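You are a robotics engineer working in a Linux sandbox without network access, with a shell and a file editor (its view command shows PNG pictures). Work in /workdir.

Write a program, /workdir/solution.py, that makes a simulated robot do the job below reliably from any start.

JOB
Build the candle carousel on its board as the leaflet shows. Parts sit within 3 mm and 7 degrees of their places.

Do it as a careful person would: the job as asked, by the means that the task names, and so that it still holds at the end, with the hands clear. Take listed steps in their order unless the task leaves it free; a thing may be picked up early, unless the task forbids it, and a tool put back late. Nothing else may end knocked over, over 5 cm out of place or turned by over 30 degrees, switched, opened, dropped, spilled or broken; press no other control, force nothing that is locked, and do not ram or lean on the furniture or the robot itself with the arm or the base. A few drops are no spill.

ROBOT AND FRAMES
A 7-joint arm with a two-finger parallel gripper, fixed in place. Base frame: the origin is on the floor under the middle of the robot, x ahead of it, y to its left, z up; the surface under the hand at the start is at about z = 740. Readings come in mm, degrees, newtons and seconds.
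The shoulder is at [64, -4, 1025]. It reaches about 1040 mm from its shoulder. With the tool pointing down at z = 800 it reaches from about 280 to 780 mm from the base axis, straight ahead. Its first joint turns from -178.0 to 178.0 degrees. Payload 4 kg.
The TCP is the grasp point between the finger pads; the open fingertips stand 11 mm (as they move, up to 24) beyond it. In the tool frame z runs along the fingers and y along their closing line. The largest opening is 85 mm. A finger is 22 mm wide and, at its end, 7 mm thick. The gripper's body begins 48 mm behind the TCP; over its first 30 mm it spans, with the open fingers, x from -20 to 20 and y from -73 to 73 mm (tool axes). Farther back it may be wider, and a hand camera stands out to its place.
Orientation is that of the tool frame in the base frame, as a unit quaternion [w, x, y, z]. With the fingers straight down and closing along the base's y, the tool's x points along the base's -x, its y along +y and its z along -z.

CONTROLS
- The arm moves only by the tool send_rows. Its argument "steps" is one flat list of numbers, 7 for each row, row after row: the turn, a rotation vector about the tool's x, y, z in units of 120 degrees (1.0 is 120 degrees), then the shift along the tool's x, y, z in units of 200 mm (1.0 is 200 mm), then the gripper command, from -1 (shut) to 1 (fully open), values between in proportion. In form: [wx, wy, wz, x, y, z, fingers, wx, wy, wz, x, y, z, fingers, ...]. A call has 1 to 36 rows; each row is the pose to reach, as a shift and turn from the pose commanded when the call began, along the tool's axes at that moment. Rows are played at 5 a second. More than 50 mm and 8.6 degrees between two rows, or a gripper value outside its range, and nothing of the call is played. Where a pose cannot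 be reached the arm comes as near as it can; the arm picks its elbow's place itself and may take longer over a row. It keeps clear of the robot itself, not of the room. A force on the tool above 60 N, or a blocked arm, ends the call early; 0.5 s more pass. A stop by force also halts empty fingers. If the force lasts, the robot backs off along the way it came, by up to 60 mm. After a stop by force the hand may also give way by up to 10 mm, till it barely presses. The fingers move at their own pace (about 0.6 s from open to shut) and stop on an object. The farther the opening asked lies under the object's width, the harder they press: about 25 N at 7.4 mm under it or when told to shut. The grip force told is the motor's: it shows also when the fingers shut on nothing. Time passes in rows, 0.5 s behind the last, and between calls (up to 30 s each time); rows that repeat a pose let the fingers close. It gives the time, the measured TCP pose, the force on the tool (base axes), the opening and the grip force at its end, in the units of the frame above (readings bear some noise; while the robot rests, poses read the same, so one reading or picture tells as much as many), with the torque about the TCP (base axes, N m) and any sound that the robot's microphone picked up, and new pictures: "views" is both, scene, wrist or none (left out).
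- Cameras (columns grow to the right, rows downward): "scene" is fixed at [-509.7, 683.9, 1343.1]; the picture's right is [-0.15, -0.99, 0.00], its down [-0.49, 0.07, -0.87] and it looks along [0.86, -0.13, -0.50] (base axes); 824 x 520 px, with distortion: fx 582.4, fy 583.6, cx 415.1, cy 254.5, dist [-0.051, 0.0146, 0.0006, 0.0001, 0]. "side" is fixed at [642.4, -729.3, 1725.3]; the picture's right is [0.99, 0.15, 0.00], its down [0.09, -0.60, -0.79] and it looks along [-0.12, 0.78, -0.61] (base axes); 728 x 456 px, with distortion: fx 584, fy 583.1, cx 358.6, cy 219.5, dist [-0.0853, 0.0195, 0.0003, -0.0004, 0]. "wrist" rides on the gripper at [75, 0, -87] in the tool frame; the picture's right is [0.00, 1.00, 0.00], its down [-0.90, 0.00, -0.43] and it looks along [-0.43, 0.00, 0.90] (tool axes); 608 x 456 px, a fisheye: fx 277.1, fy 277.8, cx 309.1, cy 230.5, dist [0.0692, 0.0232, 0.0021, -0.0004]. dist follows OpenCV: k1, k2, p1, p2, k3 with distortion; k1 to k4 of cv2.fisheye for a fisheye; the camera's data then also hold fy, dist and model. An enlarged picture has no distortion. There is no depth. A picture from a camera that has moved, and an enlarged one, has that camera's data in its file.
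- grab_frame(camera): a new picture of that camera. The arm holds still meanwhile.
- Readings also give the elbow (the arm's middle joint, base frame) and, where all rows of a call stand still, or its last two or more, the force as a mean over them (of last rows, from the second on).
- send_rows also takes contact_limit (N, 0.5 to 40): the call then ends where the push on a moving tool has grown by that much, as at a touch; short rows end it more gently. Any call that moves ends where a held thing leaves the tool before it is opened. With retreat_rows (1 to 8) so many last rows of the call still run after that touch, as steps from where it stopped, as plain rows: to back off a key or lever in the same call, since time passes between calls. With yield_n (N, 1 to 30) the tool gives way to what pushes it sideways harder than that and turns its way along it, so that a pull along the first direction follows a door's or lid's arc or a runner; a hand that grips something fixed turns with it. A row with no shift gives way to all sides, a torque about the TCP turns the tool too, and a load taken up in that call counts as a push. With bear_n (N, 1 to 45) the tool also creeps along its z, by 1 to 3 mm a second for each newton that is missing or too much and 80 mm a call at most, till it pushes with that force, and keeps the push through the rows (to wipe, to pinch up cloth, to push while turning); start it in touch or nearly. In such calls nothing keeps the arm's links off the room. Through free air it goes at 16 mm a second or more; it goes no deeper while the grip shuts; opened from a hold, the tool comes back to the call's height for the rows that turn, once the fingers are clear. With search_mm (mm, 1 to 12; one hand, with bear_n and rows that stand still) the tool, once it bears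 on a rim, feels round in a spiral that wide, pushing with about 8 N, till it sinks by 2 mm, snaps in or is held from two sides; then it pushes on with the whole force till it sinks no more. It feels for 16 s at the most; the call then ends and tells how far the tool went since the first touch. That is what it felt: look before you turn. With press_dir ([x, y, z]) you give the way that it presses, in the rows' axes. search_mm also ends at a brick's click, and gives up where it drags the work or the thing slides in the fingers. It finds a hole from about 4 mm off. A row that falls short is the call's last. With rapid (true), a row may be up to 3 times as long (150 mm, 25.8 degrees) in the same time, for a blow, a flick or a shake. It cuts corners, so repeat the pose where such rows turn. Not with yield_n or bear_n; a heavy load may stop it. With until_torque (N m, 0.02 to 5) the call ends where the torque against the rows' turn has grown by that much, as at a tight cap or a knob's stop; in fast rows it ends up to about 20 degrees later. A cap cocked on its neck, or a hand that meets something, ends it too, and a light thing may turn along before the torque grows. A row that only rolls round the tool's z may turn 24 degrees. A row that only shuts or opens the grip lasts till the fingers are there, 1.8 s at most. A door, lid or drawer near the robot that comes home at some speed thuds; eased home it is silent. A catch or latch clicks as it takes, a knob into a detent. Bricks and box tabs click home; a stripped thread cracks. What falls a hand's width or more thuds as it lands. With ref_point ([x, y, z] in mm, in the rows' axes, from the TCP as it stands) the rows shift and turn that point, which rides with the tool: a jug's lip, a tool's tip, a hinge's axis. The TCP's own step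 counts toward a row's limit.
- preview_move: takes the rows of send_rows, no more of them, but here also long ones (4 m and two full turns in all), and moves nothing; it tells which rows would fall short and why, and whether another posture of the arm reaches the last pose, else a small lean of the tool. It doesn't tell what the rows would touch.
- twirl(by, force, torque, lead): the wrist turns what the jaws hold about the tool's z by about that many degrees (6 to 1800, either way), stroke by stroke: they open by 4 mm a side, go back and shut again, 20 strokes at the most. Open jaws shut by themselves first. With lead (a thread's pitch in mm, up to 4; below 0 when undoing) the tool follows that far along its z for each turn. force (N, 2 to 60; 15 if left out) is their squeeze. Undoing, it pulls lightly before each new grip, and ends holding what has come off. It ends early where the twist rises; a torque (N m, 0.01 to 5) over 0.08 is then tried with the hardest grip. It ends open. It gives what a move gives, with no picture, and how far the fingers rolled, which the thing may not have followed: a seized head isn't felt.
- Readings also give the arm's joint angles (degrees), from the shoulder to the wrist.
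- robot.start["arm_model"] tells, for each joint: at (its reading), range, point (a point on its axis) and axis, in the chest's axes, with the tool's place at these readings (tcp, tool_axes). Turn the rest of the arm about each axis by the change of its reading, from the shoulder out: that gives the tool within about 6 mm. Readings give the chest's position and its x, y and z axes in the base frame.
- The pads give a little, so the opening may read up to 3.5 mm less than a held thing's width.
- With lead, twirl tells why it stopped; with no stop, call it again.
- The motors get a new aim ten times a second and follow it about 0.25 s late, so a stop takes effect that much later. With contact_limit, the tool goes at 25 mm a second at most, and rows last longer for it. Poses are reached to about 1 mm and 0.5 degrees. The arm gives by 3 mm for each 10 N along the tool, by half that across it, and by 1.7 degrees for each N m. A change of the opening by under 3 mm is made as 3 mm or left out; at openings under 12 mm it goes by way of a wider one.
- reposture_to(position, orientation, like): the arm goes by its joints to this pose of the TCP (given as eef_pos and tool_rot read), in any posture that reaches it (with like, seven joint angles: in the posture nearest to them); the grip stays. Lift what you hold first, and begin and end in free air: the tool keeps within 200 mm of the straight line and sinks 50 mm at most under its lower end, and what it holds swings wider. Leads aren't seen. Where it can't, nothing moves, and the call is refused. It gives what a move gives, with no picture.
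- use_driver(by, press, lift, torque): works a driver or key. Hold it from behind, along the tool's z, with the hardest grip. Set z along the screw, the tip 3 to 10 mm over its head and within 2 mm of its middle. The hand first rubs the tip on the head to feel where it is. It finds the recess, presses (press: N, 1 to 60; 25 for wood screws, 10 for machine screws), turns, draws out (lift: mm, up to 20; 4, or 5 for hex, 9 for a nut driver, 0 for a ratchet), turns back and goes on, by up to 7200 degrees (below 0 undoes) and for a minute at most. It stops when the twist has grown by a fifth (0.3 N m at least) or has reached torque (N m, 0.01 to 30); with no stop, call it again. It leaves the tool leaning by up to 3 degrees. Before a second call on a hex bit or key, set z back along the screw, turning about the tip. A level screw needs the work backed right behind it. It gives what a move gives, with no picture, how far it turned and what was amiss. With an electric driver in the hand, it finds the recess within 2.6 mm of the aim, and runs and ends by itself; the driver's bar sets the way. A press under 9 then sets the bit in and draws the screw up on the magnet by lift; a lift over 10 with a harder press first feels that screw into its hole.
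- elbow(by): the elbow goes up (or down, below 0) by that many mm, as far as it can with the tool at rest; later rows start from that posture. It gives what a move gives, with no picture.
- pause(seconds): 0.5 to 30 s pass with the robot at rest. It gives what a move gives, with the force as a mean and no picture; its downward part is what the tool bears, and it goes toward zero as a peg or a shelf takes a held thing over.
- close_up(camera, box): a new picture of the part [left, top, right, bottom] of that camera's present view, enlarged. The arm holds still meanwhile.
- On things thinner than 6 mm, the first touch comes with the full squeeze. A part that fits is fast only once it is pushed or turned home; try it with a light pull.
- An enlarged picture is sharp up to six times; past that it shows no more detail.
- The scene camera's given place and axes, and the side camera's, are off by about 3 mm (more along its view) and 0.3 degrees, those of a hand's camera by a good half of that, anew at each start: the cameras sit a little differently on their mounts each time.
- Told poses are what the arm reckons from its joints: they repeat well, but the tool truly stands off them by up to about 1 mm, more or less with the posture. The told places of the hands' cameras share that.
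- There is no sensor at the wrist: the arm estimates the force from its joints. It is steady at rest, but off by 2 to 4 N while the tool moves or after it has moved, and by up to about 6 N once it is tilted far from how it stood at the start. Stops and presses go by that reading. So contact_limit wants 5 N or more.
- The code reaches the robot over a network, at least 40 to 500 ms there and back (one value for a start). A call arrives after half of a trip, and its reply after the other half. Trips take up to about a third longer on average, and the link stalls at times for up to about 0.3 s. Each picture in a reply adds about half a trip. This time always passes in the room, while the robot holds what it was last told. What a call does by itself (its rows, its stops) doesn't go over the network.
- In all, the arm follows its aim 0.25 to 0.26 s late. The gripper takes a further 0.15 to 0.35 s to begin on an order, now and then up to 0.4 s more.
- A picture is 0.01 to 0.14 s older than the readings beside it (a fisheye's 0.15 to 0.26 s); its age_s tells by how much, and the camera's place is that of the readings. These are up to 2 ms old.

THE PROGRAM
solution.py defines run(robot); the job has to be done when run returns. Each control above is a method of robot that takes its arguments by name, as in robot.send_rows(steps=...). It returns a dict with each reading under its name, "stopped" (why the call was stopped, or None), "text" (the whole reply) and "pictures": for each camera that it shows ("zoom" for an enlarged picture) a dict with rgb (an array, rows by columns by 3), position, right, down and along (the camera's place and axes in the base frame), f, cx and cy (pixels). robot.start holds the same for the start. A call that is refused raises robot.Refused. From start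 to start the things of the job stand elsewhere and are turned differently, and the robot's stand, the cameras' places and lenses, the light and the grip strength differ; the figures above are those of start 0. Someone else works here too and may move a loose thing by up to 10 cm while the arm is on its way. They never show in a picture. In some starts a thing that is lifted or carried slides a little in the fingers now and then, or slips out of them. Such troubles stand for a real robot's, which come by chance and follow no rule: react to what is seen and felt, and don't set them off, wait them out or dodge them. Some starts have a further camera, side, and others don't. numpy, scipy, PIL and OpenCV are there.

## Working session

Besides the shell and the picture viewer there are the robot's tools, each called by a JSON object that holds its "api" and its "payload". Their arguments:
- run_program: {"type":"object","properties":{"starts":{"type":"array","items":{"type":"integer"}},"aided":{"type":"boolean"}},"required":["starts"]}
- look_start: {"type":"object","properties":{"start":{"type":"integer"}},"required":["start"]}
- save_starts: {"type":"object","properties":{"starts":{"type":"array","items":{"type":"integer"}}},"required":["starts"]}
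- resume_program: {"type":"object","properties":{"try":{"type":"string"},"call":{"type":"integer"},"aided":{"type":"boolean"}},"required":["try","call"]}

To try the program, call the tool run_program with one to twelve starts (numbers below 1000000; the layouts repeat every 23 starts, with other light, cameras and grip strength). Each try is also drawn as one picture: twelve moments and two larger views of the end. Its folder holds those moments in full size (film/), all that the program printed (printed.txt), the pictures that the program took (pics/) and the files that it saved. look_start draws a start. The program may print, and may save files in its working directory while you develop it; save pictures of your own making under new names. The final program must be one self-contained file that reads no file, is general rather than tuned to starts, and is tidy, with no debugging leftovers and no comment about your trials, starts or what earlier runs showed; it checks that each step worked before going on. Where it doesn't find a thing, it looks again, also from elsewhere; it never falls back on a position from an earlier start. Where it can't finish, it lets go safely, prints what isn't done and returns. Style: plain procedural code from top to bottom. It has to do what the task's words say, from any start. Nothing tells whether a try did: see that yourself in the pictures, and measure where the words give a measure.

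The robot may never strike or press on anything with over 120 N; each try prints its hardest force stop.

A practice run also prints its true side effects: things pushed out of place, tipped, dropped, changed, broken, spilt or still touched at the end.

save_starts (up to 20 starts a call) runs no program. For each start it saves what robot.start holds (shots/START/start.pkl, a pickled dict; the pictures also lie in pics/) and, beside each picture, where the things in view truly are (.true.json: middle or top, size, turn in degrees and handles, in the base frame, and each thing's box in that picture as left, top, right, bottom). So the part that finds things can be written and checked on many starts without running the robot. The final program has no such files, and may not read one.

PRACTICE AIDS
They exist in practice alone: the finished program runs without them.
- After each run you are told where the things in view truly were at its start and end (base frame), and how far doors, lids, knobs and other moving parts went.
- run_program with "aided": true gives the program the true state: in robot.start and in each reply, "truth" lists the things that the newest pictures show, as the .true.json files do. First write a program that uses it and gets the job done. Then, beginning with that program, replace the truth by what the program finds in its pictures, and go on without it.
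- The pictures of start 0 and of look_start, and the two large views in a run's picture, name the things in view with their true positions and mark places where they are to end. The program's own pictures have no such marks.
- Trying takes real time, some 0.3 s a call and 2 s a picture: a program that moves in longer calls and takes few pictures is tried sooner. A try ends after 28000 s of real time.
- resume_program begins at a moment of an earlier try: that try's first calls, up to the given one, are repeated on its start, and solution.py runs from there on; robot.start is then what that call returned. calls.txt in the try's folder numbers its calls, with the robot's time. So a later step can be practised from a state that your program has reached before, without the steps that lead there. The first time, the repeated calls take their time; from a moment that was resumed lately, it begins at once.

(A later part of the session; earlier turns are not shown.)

{"api": "run_program", "payload": {"starts": [46,47,49,51,52,53,55,56,58,59,61,64], "aided": true}}

```text
start 46: the program ran to its end; ended at 1968 s after 894 calls; force stops 0; side effects: none; picture: runs/015_start46/film.png
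truly, at the start (base frame, mm): carousel tealight middle [20.0, 592.0, 755.0], turned 35.0 degrees; carousel tealight middle [119.0, 520.0, 761.0], turned -148.0 degrees; carousel tealight middle [178.0, 492.0, 761.0], turned 131.0 degrees; carousel tealight middle [240.0, 417.0, 761.0], turned -67.0 degrees; carousel post middle [622.0, 396.0, 832.0], turned -45.0 degrees; carousel post middle [668.0, 350.0, 832.0], turned -45.0 degrees; carousel turntable middle [556.0, 130.0, 776.0], turned -70.0 degrees; little tree middle [749.0, 109.0, 751.0], turned 78.0 degrees; little tree middle [692.0, 484.0, 752.0], turned 138.0 degrees; little tree middle [675.0, 265.0, 770.0], turned -5.0 degrees; carousel beam middle [498.0, 251.0, 757.0], turned 45.0 degrees; carousel spindle middle [761.0, 321.0, 757.0], turned -158.0 degrees; carousel hub middle [295.0, 526.0, 778.0], turned 110.0 degrees; carousel vane middle [229.0, 740.0, 754.0], turned -18.0 degrees; carousel vane middle [168.0, 624.0, 763.0], turned 152.0 degrees; carousel vane middle [293.0, 680.0, 768.0], turned 45.0 degrees
truly, at the end (base frame, mm): carousel tealight middle [421.0, 364.0, 773.0], turned 12.0 degrees; carousel tealight middle [350.0, 434.0, 773.0], turned 126.0 degrees; carousel tealight middle [420.0, 506.0, 773.0], turned 137.0 degrees; carousel tealight middle [491.0, 435.0, 773.0], turned -35.0 degrees; carousel post middle [467.0, 388.0, 828.0], turned 170.0 degrees; carousel post middle [374.0, 482.0, 828.0], turned 58.0 degrees; carousel turntable middle [421.0, 435.0, 782.0], turned -48.0 degrees; little tree middle [398.0, 414.0, 813.0], turned 13.0 degrees; little tree middle [450.0, 425.0, 813.0], turned -138.0 degrees; little tree middle [414.0, 465.0, 813.0], turned 123.0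 degrees; carousel beam middle [421.0, 435.0, 890.0], turned 135.0 degrees; carousel spindle middle [421.0, 435.0, 875.0], turned -172.0 degrees; carousel hub middle [422.0, 434.0, 962.0], turned 74.0 degrees; carousel vane middle [403.0, 368.0, 952.0], turned -106.0 degrees; carousel vane middle [441.0, 501.0, 952.0], turned 74.0 degrees; carousel vane middle [355.0, 418.0, 952.0], turned -166.0 degrees
At 122 s: the tealight has slipped out of the fingers.
At 181 s: the tealight has slipped out of the fingers.
At 473 s: the tree has slipped out of the fingers.
At 538 s: the tree has slipped out of the fingers.
At 822 s: the beam has slipped out of the fingers.
At 970 s: the spindle has slipped out of the fingers.
At 1035 s: the spindle has slipped out of the fingers.
At 1286 s: the vane has slipped out of the fingers.
At 1421 s: the vane has slipped out of the fingers.
At 1594 s: the vane has slipped out of the fingers.
At 1782 s: the vane has slipped out of the fingers.
The carousel is built.

start 47: the program ran to its end; ended at 579 s after 234 calls; force stops 0; side effects: none; picture: runs/015_start47/film.png
truly, at the start (base frame, mm): carousel tealight middle [75.0, 448.0, 761.0], turned 62.0 degrees; carousel tealight middle [153.0, 505.0, 761.0], turned 92.0 degrees; carousel tealight middle [177.0, 291.0, 757.0], turned 8.0 degrees; carousel tealight middle [281.0, 238.0, 761.0], turned 120.0 degrees; carousel post middle [587.0, 290.0, 832.0], turned -45.0 degrees; carousel post middle [633.0, 244.0, 832.0], turned -45.0 degrees; carousel turntable middle [473.0, 32.0, 775.0], turned -118.0 degrees; little tree middle [686.0, 370.0, 752.0], turned 125.0 degrees; little tree middle [640.0, 147.0, 789.0], turned 55.0 degrees; little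 tree middle [625.0, 88.0, 789.0], turned -149.0 degrees; carousel beam middle [463.0, 145.0, 757.0], turned 45.0 degrees; carousel spindle middle [745.0, 325.0, 752.0], turned 129.0 degrees; carousel hub middle [252.0, 419.0, 778.0], turned -35.0 degrees; carousel vane middle [193.0, 639.0, 768.0], turned 45.0 degrees; carousel vane middle [225.0, 606.0, 768.0], turned 45.0 degrees; carousel vane middle [258.0, 573.0, 768.0], turned 45.0 degrees
truly, at the end (base frame, mm): carousel tealight middle [315.0, 329.0, 773.0], turned -23.0 degrees; carousel tealight middle [385.0, 399.0, 773.0], turned 101.0 degrees; carousel tealight middle [293.0, 411.0, 769.0], turned -176.0 degrees; carousel tealight middle [457.0, 329.0, 773.0], turned 71.0 degrees; carousel post middle [587.0, 290.0, 832.0], turned -45.0 degrees; carousel post middle [633.0, 244.0, 832.0], turned -45.0 degrees; carousel turntable middle [473.0, 32.0, 775.0], turned -118.0 degrees; little tree middle [686.0, 370.0, 752.0], turned 125.0 degrees; little tree middle [640.0, 147.0, 789.0], turned 55.0 degrees; little tree middle [625.0, 88.0, 789.0], turned -149.0 degrees; carousel beam middle [463.0, 145.0, 757.0], turned 45.0 degrees; carousel spindle middle [745.0, 325.0, 753.0], turned 129.0 degrees; carousel hub middle [249.0, 418.0, 778.0], turned -37.0 degrees; carousel vane middle [193.0, 639.0, 768.0], turned 45.0 degrees; carousel vane middle [225.0, 606.0, 768.0], turned 45.0 degrees; carousel vane middle [258.0, 573.0, 768.0], turned 45.0 degrees
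At 150 s: the tealight sits badly in the fingers.
At 157 s: the tealight has slipped out of the fingers.
At 320 s: the tealight is not where it was seen.
At 452 s: the tealight is not where it was seen.
Not done: tealight, turntable, tree, tree, tree, post, post, beam, spindle, hub, vane, vane, vane, vane, vane, vane

start 49: the program ran to its end; ended at 1871 s after 841 calls; force stops 0; side effects: none; picture: runs/015_start49/film.png
truly, at the start (base frame, mm): carousel tealight middle [357.0, 313.0, 761.0], turned 90.0 degrees; carousel tealight middle [279.0, 317.0, 756.0], turned -36.0 degrees; carousel tealight middle [280.0, 126.0, 757.0], turned 145.0 degrees; carousel tealight middle [279.0, -13.0, 756.0], turned -80.0 degrees; carousel post middle [570.0, -210.0, 832.0], turned -94.0 degrees; carousel post middle [570.0, -275.0, 832.0], turned -90.0 degrees; carousel turntable middle [367.0, -401.0, 776.0], turned 165.0 degrees; little tree middle [522.0, -407.0, 789.0], turned -99.0 degrees; little tree middle [535.0, -303.0, 773.0], turned 68.0 degrees; little tree middle [509.0, -281.0, 769.0], turned -28.0 degrees; carousel beam middle [363.0, -243.0, 757.0], turned 24.0 degrees; carousel spindle middle [585.0, -237.0, 784.0], turned -79.0 degrees; carousel hub middle [425.0, 160.0, 778.0], turned -90.0 degrees; carousel vane middle [538.0, 315.0, 768.0], turned 0.0 degrees; carousel vane middle [538.0, 269.0, 768.0], turned 0.0 degrees; carousel vane middle [430.0, 268.0, 763.0], turned 93.0 degrees
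truly, at the end (base frame, mm): carousel tealight middle [403.0, 10.0, 773.0], turned -14.0 degrees; carousel tealight middle [405.0, -90.0, 773.0], turned -123.0 degrees; carousel tealight middle [505.0, 10.0, 773.0], turned 87.0 degrees; carousel tealight middle [504.0, -89.0, 773.0], turned -100.0 degrees; carousel post middle [455.0, -106.0, 828.0], turned -83.0 degrees; carousel post middle [454.0, 26.0, 828.0], turned -71.0 degrees; carousel turntable middle [454.0, -39.0, 782.0], turned -90.0 degrees; little tree middle [470.0, -66.0, 813.0], turned -95.0 degrees; little tree middle [424.0, -39.0, 813.0], turned 106.0 degrees; little tree middle [470.0, -13.0, 813.0], turned 15.0 degrees; carousel beam middle [454.0, -40.0, 890.0], turned -89.0 degrees; carousel spindle middle [455.0, -40.0, 875.0], turned 90.0 degrees; carousel hub middle [455.0, -40.0, 962.0], turned -150.0 degrees; carousel vane middle [515.0, -5.0, 951.0], turned 30.0 degrees; carousel vane middle [395.0, -5.0, 952.0], turned 150.0 degrees; carousel vane middle [397.0, 246.0, 762.0], turned 88.0 degrees
At 120 s: the tealight has slipped out of the fingers.
At 240 s: the tealight has slipped out of the fingers.
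At 370 s: the turntable has slipped out of the fingers.
At 818 s: the post could not be lifted.
At 826 s: something lies where the post was to be laid.
At 833 s: something lies where the post was to be laid.
At 947 s: the beam has slipped out of the fingers.
At 1302 s: the vane has slipped out of the fingers.
At 1544 s: the vane is not where it was seen.
At 1582 s: the vane is not where it was seen.
At 1643 s: the vane is not where it was seen.
At 1684 s: the vane is not where it was seen.
At 1751 s: the vane is not where it was seen.
At 1815 s: the vane is not where it was seen.
Not done: vane

start 51: the program ran to its end; ended at 1250 s after 570 calls; force stops 0; side effects: none; picture: runs/015_start51/film.png
truly, at the start (base frame, mm): carousel tealight middle [385.0, 264.0, 761.0], turned -62.0 degrees; carousel tealight middle [277.0, 326.0, 755.0], turned -117.0 degrees; carousel tealight middle [319.0, -15.0, 761.0], turned -33.0 degrees; carousel tealight middle [352.0, 169.0, 761.0], turned -145.0 degrees; carousel post middle [570.0, -210.0, 832.0], turned -90.0 degrees; carousel post middle [570.0, -275.0, 832.0], turned -90.0 degrees; carousel turntable middle [354.0, -309.0, 776.0], turned 138.0 degrees; little tree middle [515.0, -367.0, 789.0], turned 155.0 degrees; little tree middle [613.0, -207.0, 789.0], turned 16.0 degrees; little tree middle [434.0, -312.0, 768.0], turned 111.0 degrees; carousel beam middle [380.0, -225.0, 757.0], turned 0.0 degrees; carousel spindle middle [461.0, -411.0, 764.0], turned 94.0 degrees; carousel hub middle [429.0, 187.0, 778.0], turned -169.0 degrees; carousel vane middle [538.0, 315.0, 768.0], turned 0.0 degrees; carousel vane middle [538.0, 269.0, 768.0], turned 0.0 degrees; carousel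 vane middle [538.0, 223.0, 768.0], turned 0.0 degrees
truly, at the end (base frame, mm): carousel tealight middle [404.0, 11.0, 773.0], turned -150.0 degrees; carousel tealight middle [405.0, -90.0, 773.0], turned 167.0 degrees; carousel tealight middle [504.0, -89.0, 773.0], turned -12.0 degrees; carousel tealight middle [505.0, 10.0, 773.0], turned -126.0 degrees; carousel post middle [455.0, -105.0, 828.0], turned -76.0 degrees; carousel post middle [454.0, 26.0, 828.0], turned -57.0 degrees; carousel turntable middle [455.0, -40.0, 782.0], turned 150.0 degrees; little tree middle [424.0, -40.0, 813.0], turned -156.0 degrees; little tree middle [470.0, -13.0, 813.0], turned 50.0 degrees; little tree middle [470.0, -66.0, 813.0], turned -132.0 degrees; carousel beam middle [455.0, -40.0, 890.0], turned -90.0 degrees; carousel spindle middle [455.0, -40.0, 875.0], turned 42.0 degrees; carousel hub middle [454.0, -41.0, 962.0], turned 151.0 degrees; carousel vane middle [538.0, 315.0, 768.0], turned 0.0 degrees; carousel vane middle [372.0, 283.0, 758.0], turned -137.0 degrees; carousel vane middle [538.0, 223.0, 768.0], turned 0.0 degrees
At 671 s: the hub has slipped out of the fingers.
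At 916 s: the vane has slipped out of the fingers.
At 987 s: the hand was stopped on its way.
At 996 s: the hand was stopped on its way.
At 1023 s: the hand was stopped on its way.
At 1025 s: the hand was stopped on its way.
At 1059 s: the hand was stopped on its way.
At 1062 s: the hand was stopped on its way.
At 1090 s: the hand was stopped on its way.
At 1092 s: the hand was stopped on its way.
At 1093 s: the hand was stopped on its way.
At 1095 s: the hand was stopped on its way.
At 1103 s: the hand was stopped on its way.
At 1110 s: the hand was stopped on its way.
At 1119 s: the hand was stopped on its way.
At 1235 s: the vane is not where it was seen.
Not done: vane, vane, vane, vane

start 52: the program ran to its end; ended at 1939 s after 808 calls; force stops 0; side effects: none; picture: runs/015_start52/film.png
truly, at the start (base frame, mm): carousel tealight middle [57.0, 571.0, 761.0], turned 4.0 degrees; carousel tealight middle [-28.0, 490.0, 755.0], turned -172.0 degrees; carousel tealight middle [159.0, 335.0, 761.0], turned 64.0 degrees; carousel tealight middle [235.0, 276.0, 761.0], turned 43.0 degrees; carousel post middle [551.0, 325.0, 832.0], turned -45.0 degrees; carousel post middle [597.0, 280.0, 832.0], turned -45.0 degrees; carousel turntable middle [462.0, 31.0, 775.0], turned -102.0 degrees; little tree middle [575.0, 388.0, 777.0], turned -72.0 degrees; little tree middle [630.0, 0.0, 751.0], turned -131.0 degrees; little tree middle [657.0, 152.0, 789.0], turned 15.0 degrees; carousel beam middle [428.0, 180.0, 757.0], turned 45.0 degrees; carousel spindle middle [499.0, 286.0, 769.0], turned -171.0 degrees; carousel hub middle [197.0, 477.0, 778.0], turned 67.0 degrees; carousel vane middle [157.0, 674.0, 768.0], turned 45.0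 degrees; carousel vane middle [190.0, 641.0, 768.0], turned 45.0 degrees; carousel vane middle [86.0, 485.0, 763.0], turned -127.0 degrees
truly, at the end (base frame, mm): carousel tealight middle [279.0, 365.0, 773.0], turned -87.0 degrees; carousel tealight middle [349.0, 293.0, 773.0], turned -153.0 degrees; carousel tealight middle [350.0, 436.0, 773.0], turned 136.0 degrees; carousel tealight middle [420.0, 364.0, 773.0], turned 78.0 degrees; carousel post middle [398.0, 319.0, 828.0], turned -34.0 degrees; carousel post middle [304.0, 413.0, 828.0], turned -8.0 degrees; carousel turntable middle [350.0, 364.0, 782.0], turned -46.0 degrees; little tree middle [342.0, 395.0, 813.0], turned -73.0 degrees; little tree middle [379.0, 356.0, 813.0], turned 59.0 degrees; little tree middle [327.0, 343.0, 813.0], turned 46.0 degrees; carousel beam middle [353.0, 368.0, 891.0], turned 135.0 degrees; carousel spindle middle [353.0, 367.0, 875.0], turned 167.0 degrees; carousel hub middle [356.0, 371.0, 962.0], turned 80.0 degrees; carousel vane middle [251.0, 549.0, 758.0], turned 127.0 degrees; carousel vane middle [502.0, 565.0, 750.0], turned 76.0 degrees; carousel vane middle [421.0, 393.0, 948.0], turned 20.0 degrees
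At 147 s: the tealight has slipped out of the fingers.
At 616 s: the spindle has slipped out of the fingers.
At 682 s: the spindle has slipped out of the fingers.
At 902 s: the vane has slipped out of the fingers.
At 1039 s: the vane has slipped out of the fingers.
At 1326 s: the vane has slipped out of the fingers.
At 1532 s: the vane has slipped out of the fingers.
At 1592 s: no clear way for the hand.
At 1636 s: the fingers missed the vane.
At 1673 s: the fingers missed the vane.
At 1780 s: the fingers missed the vane.
At 1791 s: no clear way for the hand.
At 1865 s: the fingers missed the vane.
Not done: vane, vane, vane

start 53: the program ran to its end; ended at 157 s after 74 calls; force stops 0; side effects: none; picture: runs/015_start53/film.png
truly, at the start (base frame, mm): carousel tealight middle [147.0, 522.0, 761.0], turned -146.0 degrees; carousel tealight middle [217.0, 477.0, 761.0], turned 172.0 degrees; carousel tealight middle [341.0, 401.0, 761.0], turned 48.0 degrees; carousel tealight middle [268.0, 267.0, 756.0], turned -137.0 degrees; carousel post middle [657.0, 290.0, 832.0], turned -45.0 degrees; carousel post middle [703.0, 244.0, 832.0], turned -45.0 degrees; carousel turntable middle [642.0, 17.0, 776.0], turned 105.0 degrees; little tree middle [844.0, 273.0, 752.0], turned -61.0 degrees; little tree middle [800.0, 169.0, 789.0], turned 55.0 degrees; little tree middle [542.0, 207.0, 789.0], turned 47.0 degrees; carousel beam middle [534.0, 145.0, 757.0], turned 45.0 degrees; carousel spindle middle [589.0, 267.0, 769.0], turned -169.0 degrees; carousel hub middle [250.0, 392.0, 778.0], turned 146.0 degrees; carousel vane middle [263.0, 639.0, 768.0], turned 45.0 degrees; carousel vane middle [296.0, 606.0, 768.0], turned 45.0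 degrees; carousel vane middle [328.0, 574.0, 768.0], turned 45.0 degrees
truly, at the end (base frame, mm): carousel tealight middle [147.0, 522.0, 761.0], turned -146.0 degrees; carousel tealight middle [217.0, 477.0, 761.0], turned 172.0 degrees; carousel tealight middle [341.0, 401.0, 761.0], turned 48.0 degrees; carousel tealight middle [268.0, 267.0, 756.0], turned -137.0 degrees; carousel post middle [657.0, 290.0, 832.0], turned -45.0 degrees; carousel post middle [703.0, 244.0, 832.0], turned -45.0 degrees; carousel turntable middle [642.0, 17.0, 776.0], turned 105.0 degrees; little tree middle [844.0, 273.0, 752.0], turned -61.0 degrees; little tree middle [800.0, 169.0, 789.0], turned 55.0 degrees; little tree middle [542.0, 207.0, 789.0], turned 47.0 degrees; carousel beam middle [534.0, 145.0, 757.0], turned 45.0 degrees; carousel spindle middle [589.0, 267.0, 769.0], turned -169.0 degrees; carousel hub middle [250.0, 392.0, 778.0], turned 146.0 degrees; carousel vane middle [263.0, 639.0, 768.0], turned 45.0 degrees; carousel vane middle [296.0, 606.0, 768.0], turned 45.0 degrees; carousel vane middle [328.0, 574.0, 768.0], turned 45.0 degrees
No view of one part of the table: the hand was stopped on its way
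No view of one part of the table: the hand was stopped on its way
No view of one part of the table: the hand was stopped on its way
At 94 s: the hand was stopped on its way.
At 95 s: the hand was stopped on its way.
At 96 s: the hand was stopped on its way.
At 105 s: the hand was stopped on its way.
At 107 s: the hand was stopped on its way.
At 108 s: the hand was stopped on its way.
At 109 s: the hand was stopped on its way.
At 111 s: the hand was stopped on its way.
At 112 s: the hand was stopped on its way.
At 113 s: the hand was stopped on its way.
At 114 s: the hand was stopped on its way.
At 116 s: the hand was stopped on its way.
At 124 s: the hand was stopped on its way.
At 132 s: the hand was stopped on its way.
At 141 s: the hand was stopped on its way.
At 150 s: the hand was stopped on its way.
Not done: tealight, tealight, tealight, tealight, turntable, tree, tree, tree, post, post, beam, spindle, hub, vane, vane, vane, vane, vane, vane

start 55: the program ran to its end; ended at 2504 s after 980 calls; force stops 0; side effects: none; picture: runs/015_start55/film.png
truly, at the start (base frame, mm): carousel tealight middle [52.0, 555.0, 756.0], turned -15.0 degrees; carousel tealight middle [125.0, 530.0, 761.0], turned -156.0 degrees; carousel tealight middle [190.0, 487.0, 761.0], turned 164.0 degrees; carousel tealight middle [258.0, 393.0, 761.0], turned -58.0 degrees; carousel post middle [622.0, 396.0, 832.0], turned -45.0 degrees; carousel post middle [668.0, 350.0, 832.0], turned -45.0 degrees; carousel turntable middle [609.0, 91.0, 775.0], turned 119.0 degrees; little tree middle [525.0, 140.0, 789.0], turned 47.0 degrees; little tree middle [595.0, 251.0, 789.0], turned -92.0 degrees; little tree middle [739.0, 379.0, 777.0], turned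 -89.0 degrees; carousel beam middle [450.0, 252.0, 757.0], turned 24.0 degrees; carousel spindle middle [705.0, 221.0, 764.0], turned -51.0 degrees; carousel hub middle [272.0, 538.0, 778.0], turned -78.0 degrees; carousel vane middle [228.0, 745.0, 768.0], turned 45.0 degrees; carousel vane middle [261.0, 712.0, 768.0], turned 45.0 degrees; carousel vane middle [293.0, 680.0, 768.0], turned 45.0 degrees
truly, at the end (base frame, mm): carousel tealight middle [421.0, 364.0, 773.0], turned -119.0 degrees; carousel tealight middle [349.0, 434.0, 773.0], turned 116.0 degrees; carousel tealight middle [419.0, 505.0, 773.0], turned -162.0 degrees; carousel tealight middle [491.0, 434.0, 773.0], turned -35.0 degrees; carousel post middle [467.0, 388.0, 828.0], turned 165.0 degrees; carousel post middle [373.0, 481.0, 828.0], turned 60.0 degrees; carousel turntable middle [420.0, 434.0, 782.0], turned 75.0 degrees; little tree middle [412.0, 464.0, 813.0], turned 123.0 degrees; little tree middle [450.0, 426.0, 813.0], turned -107.0 degrees; little tree middle [398.0, 412.0, 813.0], turned -75.0 degrees; carousel beam middle [421.0, 434.0, 890.0], turned 135.0 degrees; carousel spindle middle [421.0, 434.0, 875.0], turned 76.0 degrees; carousel hub middle [421.0, 433.0, 962.0], turned -105.0 degrees; carousel vane middle [354.0, 415.0, 952.0], turned -165.0 degrees; carousel vane middle [487.0, 450.0, 952.0], turned 15.0 degrees; carousel vane middle [372.0, 481.0, 952.0], turned 135.0 degrees
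At 170 s: the tealight has slipped out of the fingers.
At 231 s: the tealight has slipped out of the fingers.
At 383 s: the tealight has slipped out of the fingers.
At 622 s: the tree has slipped out of the fingers.
At 725 s: the post has slipped out of the fingers.
At 955 s: the spindle has slipped out of the fingers.
At 1168 s: the vane has slipped out of the fingers.
At 1273 s: the vane has slipped out of the fingers.
At 1378 s: no room to lay the vane down.
At 1500 s: the vane has slipped out of the fingers.
At 1592 s: the vane has slipped out of the fingers.
At 1686 s: the vane has slipped out of the fingers.
At 1788 s: the hand can't get at the vane.
At 1806 s: the hand can't get at the vane.
At 1822 s: the hand can't get at the vane.
At 1847 s: the hand can't get at the vane.
At 1870 s: the hand can't get at the vane.
At 2119 s: the vane has slipped out of the fingers.
At 2304 s: no room to lay the vane down.
At 2452 s: the hand can't get at the vane.
At 2475 s: the hand can't get at the vane.
At 2498 s: the hand can't get at the vane.
Not done: vane, vane

start 56: the program ran to its end; ended at 1831 s after 744 calls; force stops 0; side effects: none; picture: runs/015_start56/film.png
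truly, at the start (base frame, mm): carousel tealight middle [149.0, 384.0, 755.0], turned -141.0 degrees; carousel tealight middle [202.0, 559.0, 761.0], turned 100.0 degrees; carousel tealight middle [242.0, 335.0, 761.0], turned -87.0 degrees; carousel tealight middle [313.0, 267.0, 761.0], turned 9.0 degrees; carousel post middle [657.0, 290.0, 832.0], turned -45.0 degrees; carousel post middle [703.0, 244.0, 832.0], turned -45.0 degrees; carousel turntable middle [695.0, 44.0, 776.0], turned -146.0 degrees; little tree middle [721.0, 328.0, 777.0], turned -30.0 degrees; little tree middle [585.0, 36.0, 789.0], turned -26.0 degrees; little tree middle [608.0, 279.0, 789.0], turned -60.0 degrees; carousel beam middle [525.0, 120.0, 757.0], turned -172.0 degrees; carousel spindle middle [796.0, 197.0, 757.0], turned 174.0 degrees; carousel hub middle [293.0, 449.0, 778.0], turned -45.0 degrees; carousel vane middle [117.0, 460.0, 754.0], turned -137.0 degrees; carousel vane middle [296.0, 606.0, 768.0], turned 45.0 degrees; carousel vane middle [328.0, 574.0, 768.0], turned 45.0 degrees
truly, at the end (base frame, mm): carousel tealight middle [385.0, 329.0, 773.0], turned 147.0 degrees; carousel tealight middle [456.0, 258.0, 773.0], turned 130.0 degrees; carousel tealight middle [456.0, 400.0, 773.0], turned -155.0 degrees; carousel tealight middle [527.0, 330.0, 773.0], turned -37.0 degrees; carousel post middle [503.0, 282.0, 828.0], turned -43.0 degrees; carousel post middle [409.0, 376.0, 828.0], turned 88.0 degrees; carousel turntable middle [456.0, 329.0, 782.0], turned -44.0 degrees; little tree middle [447.0, 359.0, 813.0], turned -2.0 degrees; little tree middle [434.0, 307.0, 813.0], turned 33.0 degrees; little tree middle [486.0, 322.0, 813.0], turned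 169.0 degrees; carousel beam middle [456.0, 329.0, 890.0], turned 135.0 degrees; carousel spindle middle [456.0, 329.0, 875.0], turned 95.0 degrees; carousel hub middle [457.0, 329.0, 962.0], turned -45.0 degrees; carousel vane middle [117.0, 459.0, 754.0], turned -138.0 degrees; carousel vane middle [340.0, 546.0, 763.0], turned 117.0 degrees; carousel vane middle [524.0, 346.0, 951.0], turned 15.0 degrees
At 245 s: the tealight has slipped out of the fingers.
At 625 s: the beam has slipped out of the fingers.
At 700 s: the beam has slipped out of the fingers.
At 800 s: the beam is not where it was seen.
At 834 s: the beam has slipped out of the fingers.
At 1148 s: the vane has slipped out of the fingers.
At 1476 s: the vane has slipped out of the fingers.
At 1577 s: the vane is not where it was seen.
At 1616 s: the vane is not where it was seen.
At 1650 s: the vane is not where it was seen.
At 1685 s: the vane is not where it was seen.
At 1721 s: the vane is not where it was seen.
At 1759 s: the vane is not where it was seen.
At 1795 s: the vane is not where it was seen.
Not done: vane, vane, vane

start 58: the program ran to its end; ended at 1225 s after 579 calls; force stops 0; side effects: none; picture: runs/015_start58/film.png
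truly, at the start (base frame, mm): carousel tealight middle [151.0, 472.0, 761.0], turned -69.0 degrees; carousel tealight middle [204.0, 503.0, 761.0], turned 39.0 degrees; carousel tealight middle [187.0, 340.0, 761.0], turned -41.0 degrees; carousel tealight middle [220.0, 248.0, 757.0], turned -44.0 degrees; carousel post middle [622.0, 255.0, 832.0], turned -45.0 degrees; carousel post middle [668.0, 209.0, 832.0], turned -45.0 degrees; carousel turntable middle [624.0, -5.0, 776.0], turned 85.0 degrees; little tree middle [800.0, 170.0, 777.0], turned 72.0 degrees; little tree middle [737.0, 132.0, 789.0], turned -148.0 degrees; little tree middle [677.0, 311.0, 777.0], turned -175.0 degrees; carousel beam middle [461.0, 54.0, 757.0], turned -84.0 degrees; carousel spindle middle [727.0, 282.0, 752.0], turned 21.0 degrees; carousel hub middle [243.0, 440.0, 778.0], turned 24.0 degrees; carousel vane middle [276.0, 654.0, 753.0], turned 65.0 degrees; carousel vane middle [79.0, 390.0, 750.0], turned -46.0 degrees; carousel vane middle [293.0, 538.0, 768.0], turned 45.0 degrees
truly, at the end (base frame, mm): carousel tealight middle [421.0, 222.0, 773.0], turned -58.0 degrees; carousel tealight middle [349.0, 294.0, 773.0], turned -13.0 degrees; carousel tealight middle [420.0, 365.0, 773.0], turned -19.0 degrees; carousel tealight middle [491.0, 294.0, 773.0], turned -31.0 degrees; carousel post middle [467.0, 248.0, 828.0], turned 116.0 degrees; carousel post middle [373.0, 341.0, 828.0], turned -20.0 degrees; carousel turntable middle [420.0, 294.0, 782.0], turned 75.0 degrees; little tree middle [399.0, 272.0, 813.0], turned -105.0 degrees; little tree middle [412.0, 324.0, 813.0], turned -75.0 degrees; little tree middle [450.0, 286.0, 813.0], turned 155.0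 degrees; carousel beam middle [420.0, 295.0, 890.0], turned 135.0 degrees; carousel spindle middle [420.0, 295.0, 875.0], turned -55.0 degrees; carousel hub middle [420.0, 296.0, 962.0], turned 14.0 degrees; carousel vane middle [401.0, 229.0, 952.0], turned -106.0 degrees; carousel vane middle [438.0, 362.0, 951.0], turned 74.0 degrees; carousel vane middle [353.0, 279.0, 951.0], turned -166.0 degrees
At 193 s: the tealight has slipped out of the fingers.
At 459 s: the post has slipped out of the fingers.
At 626 s: the beam has slipped out of the fingers.
At 703 s: the beam has slipped out of the fingers.
The carousel is built.

start 59: the program ran to its end; ended at 1850 s after 769 calls; force stops 0; side effects: none; picture: runs/015_start59/film.png
truly, at the start (base frame, mm): carousel tealight middle [97.0, 594.0, 761.0], turned -168.0 degrees; carousel tealight middle [62.0, 467.0, 755.0], turned -98.0 degrees; carousel tealight middle [199.0, 427.0, 761.0], turned -35.0 degrees; carousel tealight middle [111.0, 425.0, 756.0], turned 113.0 degrees; carousel post middle [587.0, 361.0, 832.0], turned -45.0 degrees; carousel post middle [633.0, 315.0, 832.0], turned -45.0 degrees; carousel turntable middle [570.0, 32.0, 763.0], turned 163.0 degrees; little tree middle [663.0, 173.0, 789.0], turned 106.0 degrees; little tree middle [444.0, 96.0, 777.0], turned 12.0 degrees; little tree middle [506.0, 327.0, 789.0], turned 150.0 degrees; carousel beam middle [463.0, 216.0, 757.0], turned 45.0 degrees; carousel spindle middle [696.0, 319.0, 759.0], turned -153.0 degrees; carousel hub middle [223.0, 520.0, 778.0], turned -45.0 degrees; carousel vane middle [193.0, 709.0, 768.0], turned 45.0 degrees; carousel vane middle [225.0, 677.0, 768.0], turned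 45.0 degrees; carousel vane middle [258.0, 644.0, 768.0], turned 45.0 degrees
truly, at the end (base frame, mm): carousel tealight middle [384.0, 328.0, 773.0], turned 145.0 degrees; carousel tealight middle [313.0, 399.0, 773.0], turned -71.0 degrees; carousel tealight middle [455.0, 400.0, 773.0], turned -100.0 degrees; carousel tealight middle [384.0, 470.0, 773.0], turned 61.0 degrees; carousel post middle [431.0, 353.0, 828.0], turned -33.0 degrees; carousel post middle [338.0, 446.0, 828.0], turned -7.0 degrees; carousel turntable middle [385.0, 399.0, 782.0], turned -164.0 degrees; little tree middle [363.0, 377.0, 813.0], turned 135.0 degrees; little tree middle [376.0, 429.0, 813.0], turned 96.0 degrees; little tree middle [415.0, 392.0, 813.0], turned 100.0 degrees; carousel beam middle [385.0, 399.0, 890.0], turned 135.0 degrees; carousel spindle middle [385.0, 399.0, 875.0], turned 11.0 degrees; carousel hub middle [387.0, 399.0, 962.0], turned 132.0 degrees; carousel vane middle [193.0, 709.0, 768.0], turned 45.0 degrees; carousel vane middle [225.0, 677.0, 768.0], turned 45.0 degrees; carousel vane middle [258.0, 644.0, 768.0], turned 45.0 degrees
At 144 s: the tealight has slipped out of the fingers.
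At 299 s: the turntable has slipped out of the fingers.
At 583 s: the beam has slipped out of the fingers.
At 665 s: the beam has slipped out of the fingers.
At 831 s: the hub has slipped out of the fingers.
At 946 s: the hub has slipped out of the fingers.
At 1034 s: the hub has slipped out of the fingers.
At 1108 s: the hub has slipped out of the fingers.
At 1185 s: the hub has slipped out of the fingers.
At 1305 s: the vane has slipped out of the fingers.
At 1520 s: the vane has slipped out of the fingers.
At 1694 s: the vane is not where it was seen.
At 1732 s: the vane is not where it was seen.
At 1803 s: the vane is not where it was seen.
At 1844 s: the vane is not where it was seen.
Not done: vane, vane, vane, vane, vane, vane

start 61: the program ran to its end; ended at 2059 s after 755 calls; force stops 0; side effects: none; picture: runs/015_start61/film.png
truly, at the start (base frame, mm): carousel tealight middle [72.0, 528.0, 761.0], turned -105.0 degrees; carousel tealight middle [221.0, 310.0, 755.0], turned 31.0 degrees; carousel tealight middle [160.0, 377.0, 756.0], turned 111.0 degrees; carousel tealight middle [215.0, 422.0, 761.0], turned -45.0 degrees; carousel post middle [587.0, 361.0, 832.0], turned -45.0 degrees; carousel post middle [633.0, 315.0, 832.0], turned -45.0 degrees; carousel turntable middle [585.0, 88.0, 776.0], turned 155.0 degrees; little tree middle [507.0, 161.0, 789.0], turned -55.0 degrees; little tree middle [807.0, 306.0, 751.0], turned 123.0 degrees; little tree middle [629.0, 242.0, 789.0], turned 129.0 degrees; carousel beam middle [452.0, 203.0, 757.0], turned 36.0 degrees; carousel spindle middle [669.0, 372.0, 757.0], turned -103.0 degrees; carousel hub middle [223.0, 520.0, 778.0], turned -45.0 degrees; carousel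 vane middle [193.0, 709.0, 768.0], turned 45.0 degrees; carousel vane middle [225.0, 677.0, 768.0], turned 45.0 degrees; carousel vane middle [124.0, 621.0, 757.0], turned 115.0 degrees
truly, at the end (base frame, mm): carousel tealight middle [385.0, 329.0, 773.0], turned 170.0 degrees; carousel tealight middle [385.0, 470.0, 773.0], turned 138.0 degrees; carousel tealight middle [314.0, 399.0, 773.0], turned 33.0 degrees; carousel tealight middle [456.0, 400.0, 773.0], turned -109.0 degrees; carousel post middle [432.0, 352.0, 828.0], turned -27.0 degrees; carousel post middle [338.0, 446.0, 828.0], turned 11.0 degrees; carousel turntable middle [385.0, 400.0, 782.0], turned -164.0 degrees; little tree middle [376.0, 429.0, 813.0], turned 0.0 degrees; little tree middle [415.0, 392.0, 813.0], turned 119.0 degrees; little tree middle [363.0, 377.0, 813.0], turned -44.0 degrees; carousel beam middle [384.0, 399.0, 890.0], turned 135.0 degrees; carousel spindle middle [384.0, 400.0, 875.0], turned -72.0 degrees; carousel hub middle [384.0, 400.0, 962.0], turned -40.0 degrees; carousel vane middle [193.0, 709.0, 768.0], turned 45.0 degrees; carousel vane middle [225.0, 677.0, 768.0], turned 45.0 degrees; carousel vane middle [123.0, 621.0, 757.0], turned 115.0 degrees
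At 256 s: the tealight is not seen where it was.
At 263 s: the tealight is not where it was seen.
At 343 s: the turntable has slipped out of the fingers.
At 404 s: the turntable has slipped out of the fingers.
At 699 s: the tree has slipped out of the fingers.
At 925 s: the post has slipped out of the fingers.
At 1053 s: the beam has slipped out of the fingers.
At 1338 s: the vane has slipped out of the fingers.
At 1442 s: the vane has slipped out of the fingers.
At 1541 s: the vane has slipped out of the fingers.
At 1703 s: the vane is not where it was seen.
At 1798 s: the vane is not where it was seen.
At 1904 s: the vane is not where it was seen.
At 2003 s: the vane is not where it was seen.
Not done: vane, vane, vane, vane, vane, vane

start 64: the program ran to its end; ended at 1634 s after 738 calls; force stops 0; side effects: none; picture: runs/015_start64/film.png
truly, at the start (base frame, mm): carousel tealight middle [6.0, 599.0, 761.0], turned 15.0 degrees; carousel tealight middle [73.0, 494.0, 761.0], turned -22.0 degrees; carousel tealight middle [80.0, 405.0, 761.0], turned 127.0 degrees; carousel tealight middle [185.0, 344.0, 761.0], turned 129.0 degrees; carousel post middle [516.0, 361.0, 832.0], turned -45.0 degrees; carousel post middle [562.0, 315.0, 832.0], turned -45.0 degrees; carousel turntable middle [531.0, 98.0, 776.0], turned 152.0 degrees; little tree middle [715.0, 330.0, 751.0], turned 112.0 degrees; little tree middle [471.0, 206.0, 789.0], turned 73.0 degrees; little tree middle [484.0, 339.0, 789.0], turned 50.0 degrees; carousel beam middle [358.0, 161.0, 757.0], turned -52.0 degrees; carousel spindle middle [643.0, 366.0, 752.0], turned 69.0 degrees; carousel hub middle [166.0, 460.0, 778.0], turned 58.0 degrees; carousel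 vane middle [122.0, 709.0, 768.0], turned 45.0 degrees; carousel vane middle [155.0, 677.0, 768.0], turned 45.0 degrees; carousel vane middle [187.0, 644.0, 768.0], turned 45.0 degrees
truly, at the end (base frame, mm): carousel tealight middle [314.0, 329.0, 773.0], turned 8.0 degrees; carousel tealight middle [244.0, 400.0, 773.0], turned -14.0 degrees; carousel tealight middle [314.0, 471.0, 773.0], turned 137.0 degrees; carousel tealight middle [385.0, 400.0, 773.0], turned 155.0 degrees; carousel post middle [361.0, 353.0, 828.0], turned -31.0 degrees; carousel post middle [268.0, 446.0, 828.0], turned -24.0 degrees; carousel turntable middle [315.0, 400.0, 782.0], turned -162.0 degrees; little tree middle [294.0, 376.0, 813.0], turned 152.0 degrees; little tree middle [305.0, 429.0, 813.0], turned 129.0 degrees; little tree middle [345.0, 394.0, 813.0], turned -114.0 degrees; carousel beam middle [314.0, 400.0, 890.0], turned -45.0 degrees; carousel spindle middle [314.0, 400.0, 875.0], turned 19.0 degrees; carousel hub middle [314.0, 400.0, 962.0], turned 15.0 degrees; carousel vane middle [332.0, 467.0, 951.0], turned 75.0 degrees; carousel vane middle [248.0, 383.0, 952.0], turned -165.0 degrees; carousel vane middle [381.0, 418.0, 951.0], turned 15.0 degrees
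At 617 s: the beam has slipped out of the fingers.
At 820 s: the beam is not where it was seen.
At 1034 s: the vane has slipped out of the fingers.
At 1374 s: the vane is not where it was seen.
At 1460 s: the vane is not where it was seen.
At 1549 s: the vane is not where it was seen.
At 1634 s: no clear way for the hand.
At 1634 s: no clear way for the hand.
At 1634 s: no clear way for the hand.
At 1634 s: no clear way for the hand.
At 1634 s: no clear way for the hand.
At 1634 s: no clear way for the hand.
At 1634 s: no clear way for the hand.
Stopped: no clear way for the hand.
Not done: vane
```

```bash
cd /workdir
grep -nE "^(reading|travel|TROUBLE|   aim error)" runs/015_start53/log.txt | sed 's/  */ /g' | cut -c1-260 | sed -n 22,62p
```

```text
31:travel [478.74 117.49 985.81] [355.23 223.43 985.85] 985.81 [ 39.12 7.25 0. 111.25 3.23 53.98 -20.85]
32:reading 28.9 [355.27 222.02 985.7 ] [2.6, -0.6, -1.0] 85.3 0.0 [158.6, -13.3, 111.9, 113.2, 19.3, 55.9, -35.5] None []
33: aim error [ 0. -1.4 -0.2] 0.24 10 {'views': 'wrist'}
34:reading 30.5 [354.77 222.62 985.6 ] [1.9, -0.8, -0.2] 85.3 0.1 [170.1, -9.3, 128.0, 113.0, 12.8, 54.3, -28.1] None ['out of reach, approached as far as the arm can: row 1']
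35:reading 31.5 [354.77 222.62 985.4 ] [1.9, -0.8, -0.1] 85.3 0.1 [170.0, -9.3, 128.0, 113.0, 12.8, 54.3, -28.1] None []
36: aim error [-0.5 -0.8 -0.5] 0.24 2 {'views': 'wrist'}
37:travel [355.23 223.43 985.85] [255.38 318.09 985.9 ] 985.85 [ 58.04 7.36 0. 111.1 -0.34 53.54 2.14]
38:reading 34.6 [255.57 316.52 985.9 ] [0.9, 0.1, 0.7] 85.3 0.1 [173.0, -17.8, 102.6, 113.2, 22.4, 56.5, -19.9] None []
39: aim error [ 0.2 -1.6 -0. ] 0.19 12 {'views': 'wrist'}
40:reading 35.8 [255.17 316.92 985.8 ] [1.6, -0.6, 0.6] 85.3 0.1 [175.2, -15.2, 107.4, 113.2, 18.8, 55.3, -15.8] None ['out of reach, approached as far as the arm can: row 1']
41:reading 36.8 [255.17 316.92 985.7 ] [1.6, -0.6, 0.7] 85.3 0.1 [175.2, -15.2, 107.4, 113.2, 18.8, 55.3, -15.8] None []
42: aim error [-0.2 -1.2 -0.2] 0.19 2 {'views': 'wrist'}
43:travel [255.38 318.09 985.9 ] [148.41 437.98 985.95] 985.9 [78.27 16.6 0. 98.97 -0.29 56.43 1.87]
44:reading 38.2 [247.37 331.42 987. ] [2.1, -0.8, -0.6] 85.3 0.0 [175.5, -27.7, 92.9, 111.7, 34.5, 62.6, -33.5] None ['out of reach, approached as far as the arm can: row 2 (row 2: joint 1 at its end (1 is at the shoulder); short by 4.0 mm and 1.0 degrees)']
45: aim error [ 99. -106.6 1. ] 18.08 10 {'views': 'wrist'}
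46:travel [247.14 332.03 986.38] [285.34 551.06 958.71] 958.71 [67.95 27.54 0. 92.65 1.02 35.16 11.76]
47:reading 39.4 [247.97 332.02 986.7 ] [1.4, -0.3, -0.6] 85.3 0.1 [175.3, -28.4, 92.0, 111.9, 35.5, 62.8, -34.0] None ['out of reach, approached as far as the arm can: row 2 (row 2: joint 1 at its end (1 is at the shoulder); short by 21.0 mm and 2.0 degrees)']
48: aim error [ -37.4 -219. 28. ] 24.1 11 {'views': 'wrist'}
49:travel [247.14 332.03 986.38] [382.75 457.71 966.69] 966.69 [58.78 24.63 0. 94.68 11.49 40.4 14.83]
50:reading 40.5 [250.17 333.92 987. ] [1.8, 0.3, -1.4] 85.3 0.0 [175.0, -29.8, 90.7, 111.9, 37.1, 63.3, -35.5] None ['out of reach, approached as far as the arm can: row 2 (row 2: joint 1 at its end (1 is at the shoulder); short by 15.0 mm and 2.0 degrees)']
51: aim error [-132.6 -123.8 20.3] 24.06 11 {'views': 'wrist'}
52:travel [249.92 334.5 986.1 ] [490.41 338.07 961.79] 961.79 [ 39.54 22.18 0. 100.41 4.79 33.97 17.82]
53:reading 43.7 [491.37 337.22 963.7 ] [-0.4, 0.9, -0.3] 85.3 0.1 [171.5, -40.6, 105.8, 102.4, 62.1, 54.2, -26.7] None []
54: aim error [ 1. -0.8 1.9] 0.67 12 {'views': 'wrist'}
55:reading 45.0 [491.27 337.42 964. ] [2.3, -0.1, -0.4] 85.3 0.0 [174.9, -34.5, 115.9, 102.3, 53.4, 47.1, -20.4] None ['out of reach, approached as far as the arm can: row 1']
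56:reading 46.1 [491.27 337.32 963.6 ] [2.3, -0.1, -0.5] 85.3 0.1 [174.9, -34.6, 115.9, 102.3, 53.5, 47.1, -20.4] None []
57: aim error [ 0.2 -0.2 0.5] 0.2 2 {'views': 'wrist'}
58:travel [491.08 337.48 963.13] [601.57 224.86 958.56] 958.56 [21.28 26.54 0. 94.39 -3.88 34.57 21.85]
59:reading 48.8 [600.97 224.52 959.2 ] [1.0, 1.9, -1.3] 85.3 0.1 [161.6, -38.4, 119.2, 96.2, 50.6, 45.5, -19.6] None []
60: aim error [-0.6 -0.3 0.6] 0.2 10 {'views': 'wrist'}
61:reading 50.4 [600.97 224.72 959. ] [1.5, 1.2, 0.2] 85.3 0.1 [170.2, -31.7, 136.8, 95.9, 33.6, 38.2, -6.6] None ['out of reach, approached as far as the arm can: row 1']
62:reading 51.5 [600.87 224.72 958.8 ] [1.5, 1.3, 0.2] 85.3 0.1 [170.2, -31.8, 136.7, 95.9, 33.6, 38.2, -6.6] None []
63: aim error [-0.7 -0.1 0.2] 0.2 2 {'views': 'wrist'}
64:travel [601.57 224.86 958.56] [718.18 116.39 957.4 ] 957.4 [ 7.5 36.69 0. 76.63 -7.78 42.47 17.12]
65:reading 54.2 [717.27 115.62 957.1 ] [0.8, 1.8, -0.8] 85.3 0.0 [162.4, -42.0, 138.2, 78.2, 31.8, 45.4, -8.6] None []
66: aim error [-0.9 -0.8 -0.3] 0.42 10 {'views': 'wrist'}
67:reading 55.7 [717.77 116.12 957.8 ] [0.7, 1.3, -1.8] 85.3 0.1 [169.5, -38.8, 152.4, 77.8, 17.2, 42.7, 1.5] None ['out of reach, approached as far as the arm can: row 1']
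68:reading 56.8 [717.67 116.02 957.6 ] [0.7, 1.2, -1.8] 85.3 0.0 [169.5, -38.8, 152.4, 77.8, 17.3, 42.7, 1.5] None []
69: aim error [-0.5 -0.4 0.2] 0.42 2 {'views': 'wrist'}
70:travel [718.18 116.39 957.4 ] [714.7 239.04 958.55] 957.4 [18.47 40.4 0. 69.21 -4.67 46.03 24.46]
71:reading 59.3 [714.67 238.32 958.8 ] [1.0, -1.2, -0.1] 85.3 0.1 [175.2, -45.9, 137.2, 70.8, 35.9, 50.1, 0.4] None []
```

```bash
cd /workdir && grep -nE "^(reading|travel|TROUBLE)" runs/015_start53/log.txt | sed 's/  */ /g; s/\[[-0-9., ]*\] 85.3 0.[0-9] //' | cut -c1-170 | sed -n 1,18p; echo; echo "51:"; grep -nE "^(reading|TROUBLE)" runs/015_start51/log.txt | grep -B3 -m2 "stopped on its way" | sed 's/  */ /g' | cut -c1-250; echo; echo "max |j3| per run:"; for f in runs/01[2345]_start*/log.txt; do python - $f <<'EOF'
import sys,re
m=0;n=0
for l in open(sys.argv[1]):
    if l.startswith('reading'):
        g=re.findall(r'\[([-0-9., ]+)\]',l); q=[float(x) for x in g[2].split(',')]; m=max(m,abs(q[2])); n+=abs(q[2])>20
print(sys.argv[1][5:-8].replace('_start',':'),int(m),n,end=' | ')
EOF
done
```

```text
1:reading 0.0 [ 462.1 6.9 1058.1] [127.2, -40.5, 84.8, 91.0, 40.3, 92.6, 138.1] None []
8:reading 5.0 [483.2 288.7 970.6] [175.4, -57.2, 92.7, 80.3, 57.1, 93.0, 112.7] None ['out of reach, approached as far as the arm can: row 8 (row 8: joint 1 at its end (1
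10:reading 8.3 [504. 269.8 939.3] [164.6, -61.7, 98.0, 77.6, 41.7, 82.3, 71.4] None []
12:reading 11.3 [457.3 306.7 948.5] [175.2, -58.7, 93.6, 83.4, 53.9, 88.3, -16.0] None ['out of reach, approached as far as the arm can: row 10 (row 10: joint 1 at its en
14:reading 12.4 [458.4 306.6 948.7] [175.2, -58.5, 93.8, 83.3, 53.7, 88.1, -16.7] None ['out of reach, approached as far as the arm can: row 1 (row 1: joint 1 at its end 
19:travel [455.59 309.11 947.97] [606.06 -9.75 985.76] 947.97 [-1.24 29.17 -0. 79.39 -0.19 63.44 1.32]
20:reading 16.8 [605.57 -12.58 984.8 ] [138.5, -51.2, 98.8, 81.3, 54.9, 82.0, -37.4] None []
22:reading 19.5 [605.57 -12.58 985.1 ] [158.6, -31.0, 152.0, 80.6, 15.6, 63.9, -8.8] None ['out of reach, approached as far as the arm can: row 1']
23:reading 20.5 [605.47 -12.68 984.6 ] [158.5, -31.1, 151.9, 80.6, 15.6, 63.9, -8.8] None []
25:travel [605.72 -11.73 985.09] [478.74 117.49 985.81] 985.09 [ 17.2 15.35 0. 100.77 2.84 56.27 -18.62]
26:reading 23.7 [478.27 116.02 985.3 ] [157.5, -19.8, 131.7, 102.3, 21.0, 58.4, -33.7] None []
28:reading 25.1 [478.27 116.02 985.4 ] [168.2, -16.8, 147.2, 102.0, 14.0, 56.8, -26.5] None ['out of reach, approached as far as the arm can: row 1']
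29:reading 26.1 [478.17 116.02 985.3 ] [168.2, -16.9, 147.2, 102.0, 14.0, 56.8, -26.5] None []
31:travel [478.74 117.49 985.81] [355.23 223.43 985.85] 985.81 [ 39.12 7.25 0. 111.25 3.23 53.98 -20.85]
32:reading 28.9 [355.27 222.02 985.7 ] [158.6, -13.3, 111.9, 113.2, 19.3, 55.9, -35.5] None []
34:reading 30.5 [354.77 222.62 985.6 ] [170.1, -9.3, 128.0, 113.0, 12.8, 54.3, -28.1] None ['out of reach, approached as far as the arm can: row 1']
35:reading 31.5 [354.77 222.62 985.4 ] [170.0, -9.3, 128.0, 113.0, 12.8, 54.3, -28.1] None []
37:travel [355.23 223.43 985.85] [255.38 318.09 985.9 ] 985.85 [ 58.04 7.36 0. 111.1 -0.34 53.54 2.14]

51:
1609:reading 982.7 [531.32 161.33 900.1 ] [-0.8, 0.1, 0.1] 40.0 0.0 [175.0, -42.6, 149.6, 79.1, 12.0, 71.6, 14.9] None ['out of reach, approached as far as the arm can: row 1']
1610:reading 983.8 [531.32 161.13 900.1 ] [-0.8, 0.0, 0.1] 40.0 0.1 [175.0, -42.6, 149.6, 79.1, 12.1, 71.6, 14.8] None []
1613:reading 987.4 [529.92 190.33 896.9 ] [-0.4, 0.3, -0.4] 40.0 0.2 [175.2, -69.2, 91.4, 84.5, 77.6, 107.9, 21.8] None ['out of reach, approached as far as the arm can: row 11 (row 11: joint 1 at its end (1 is at the shoulder); short by 11.0 mm and 
1615:TROUBLE the hand was stopped on its way
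--
1620:reading 992.7 [561.82 162.83 900.8 ] [0.1, 1.4, 0.2] 40.0 0.0 [174.0, -52.8, 131.7, 67.8, 33.2, 85.5, 40.8] None ['out of reach, approached as far as the arm can: row 1']
1621:reading 993.8 [561.72 162.83 900.5 ] [0.2, 1.4, 0.4] 40.0 0.2 [174.0, -52.9, 131.7, 67.8, 33.3, 85.5, 40.8] None []
1624:reading 996.4 [562.72 186.43 890.8 ] [-1.0, 2.2, 0.7] 40.0 0.1 [175.2, -73.5, 90.5, 66.3, 73.7, 111.1, 48.3] None ['out of reach, approached as far as the arm can: row 6 (row 6: joint 1 at its end (1 is at the shoulder); short by 3.0 mm and 3.0 
1626:TROUBLE the hand was stopped on its way

max |j3| per run:
012:0 59 100 | 012:1 68 73 | 012:2 58 84 | 012:3 71 85 | 012:4 59 81 | 012:6 65 166 | 012:8 58 56 | 012:9 62 54 | 013:1 67 82 | 013:10 67 52 | 013:12 44 65 | 013:13 62 51 | 013:14 64 57 | 013:15 72 31 | 013:16 73 115 | 013:17 89 49 | 013:18 63 50 | 013:19 73 47 | 013:6 62 95 | 013:9 62 55 | 014:23 75 93 | 014:25 59 116 | 014:26 46 70 | 014:27 43 50 | 014:28 64 135 | 014:30 69 68 | 014:31 64 47 | 014:34 62 58 | 014:37 68 59 | 014:39 59 89 | 014:40 65 109 | 014:42 91 23 | 015:46 62 85 | 015:47 68 26 | 015:49 53 130 | 015:51 170 198 | 015:52 67 109 | 015:53 152 66 | 015:55 66 129 | 015:56 67 128 | 015:58 88 91 | 015:59 52 64 | 015:61 69 73 | 015:64 68 91 | 
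```

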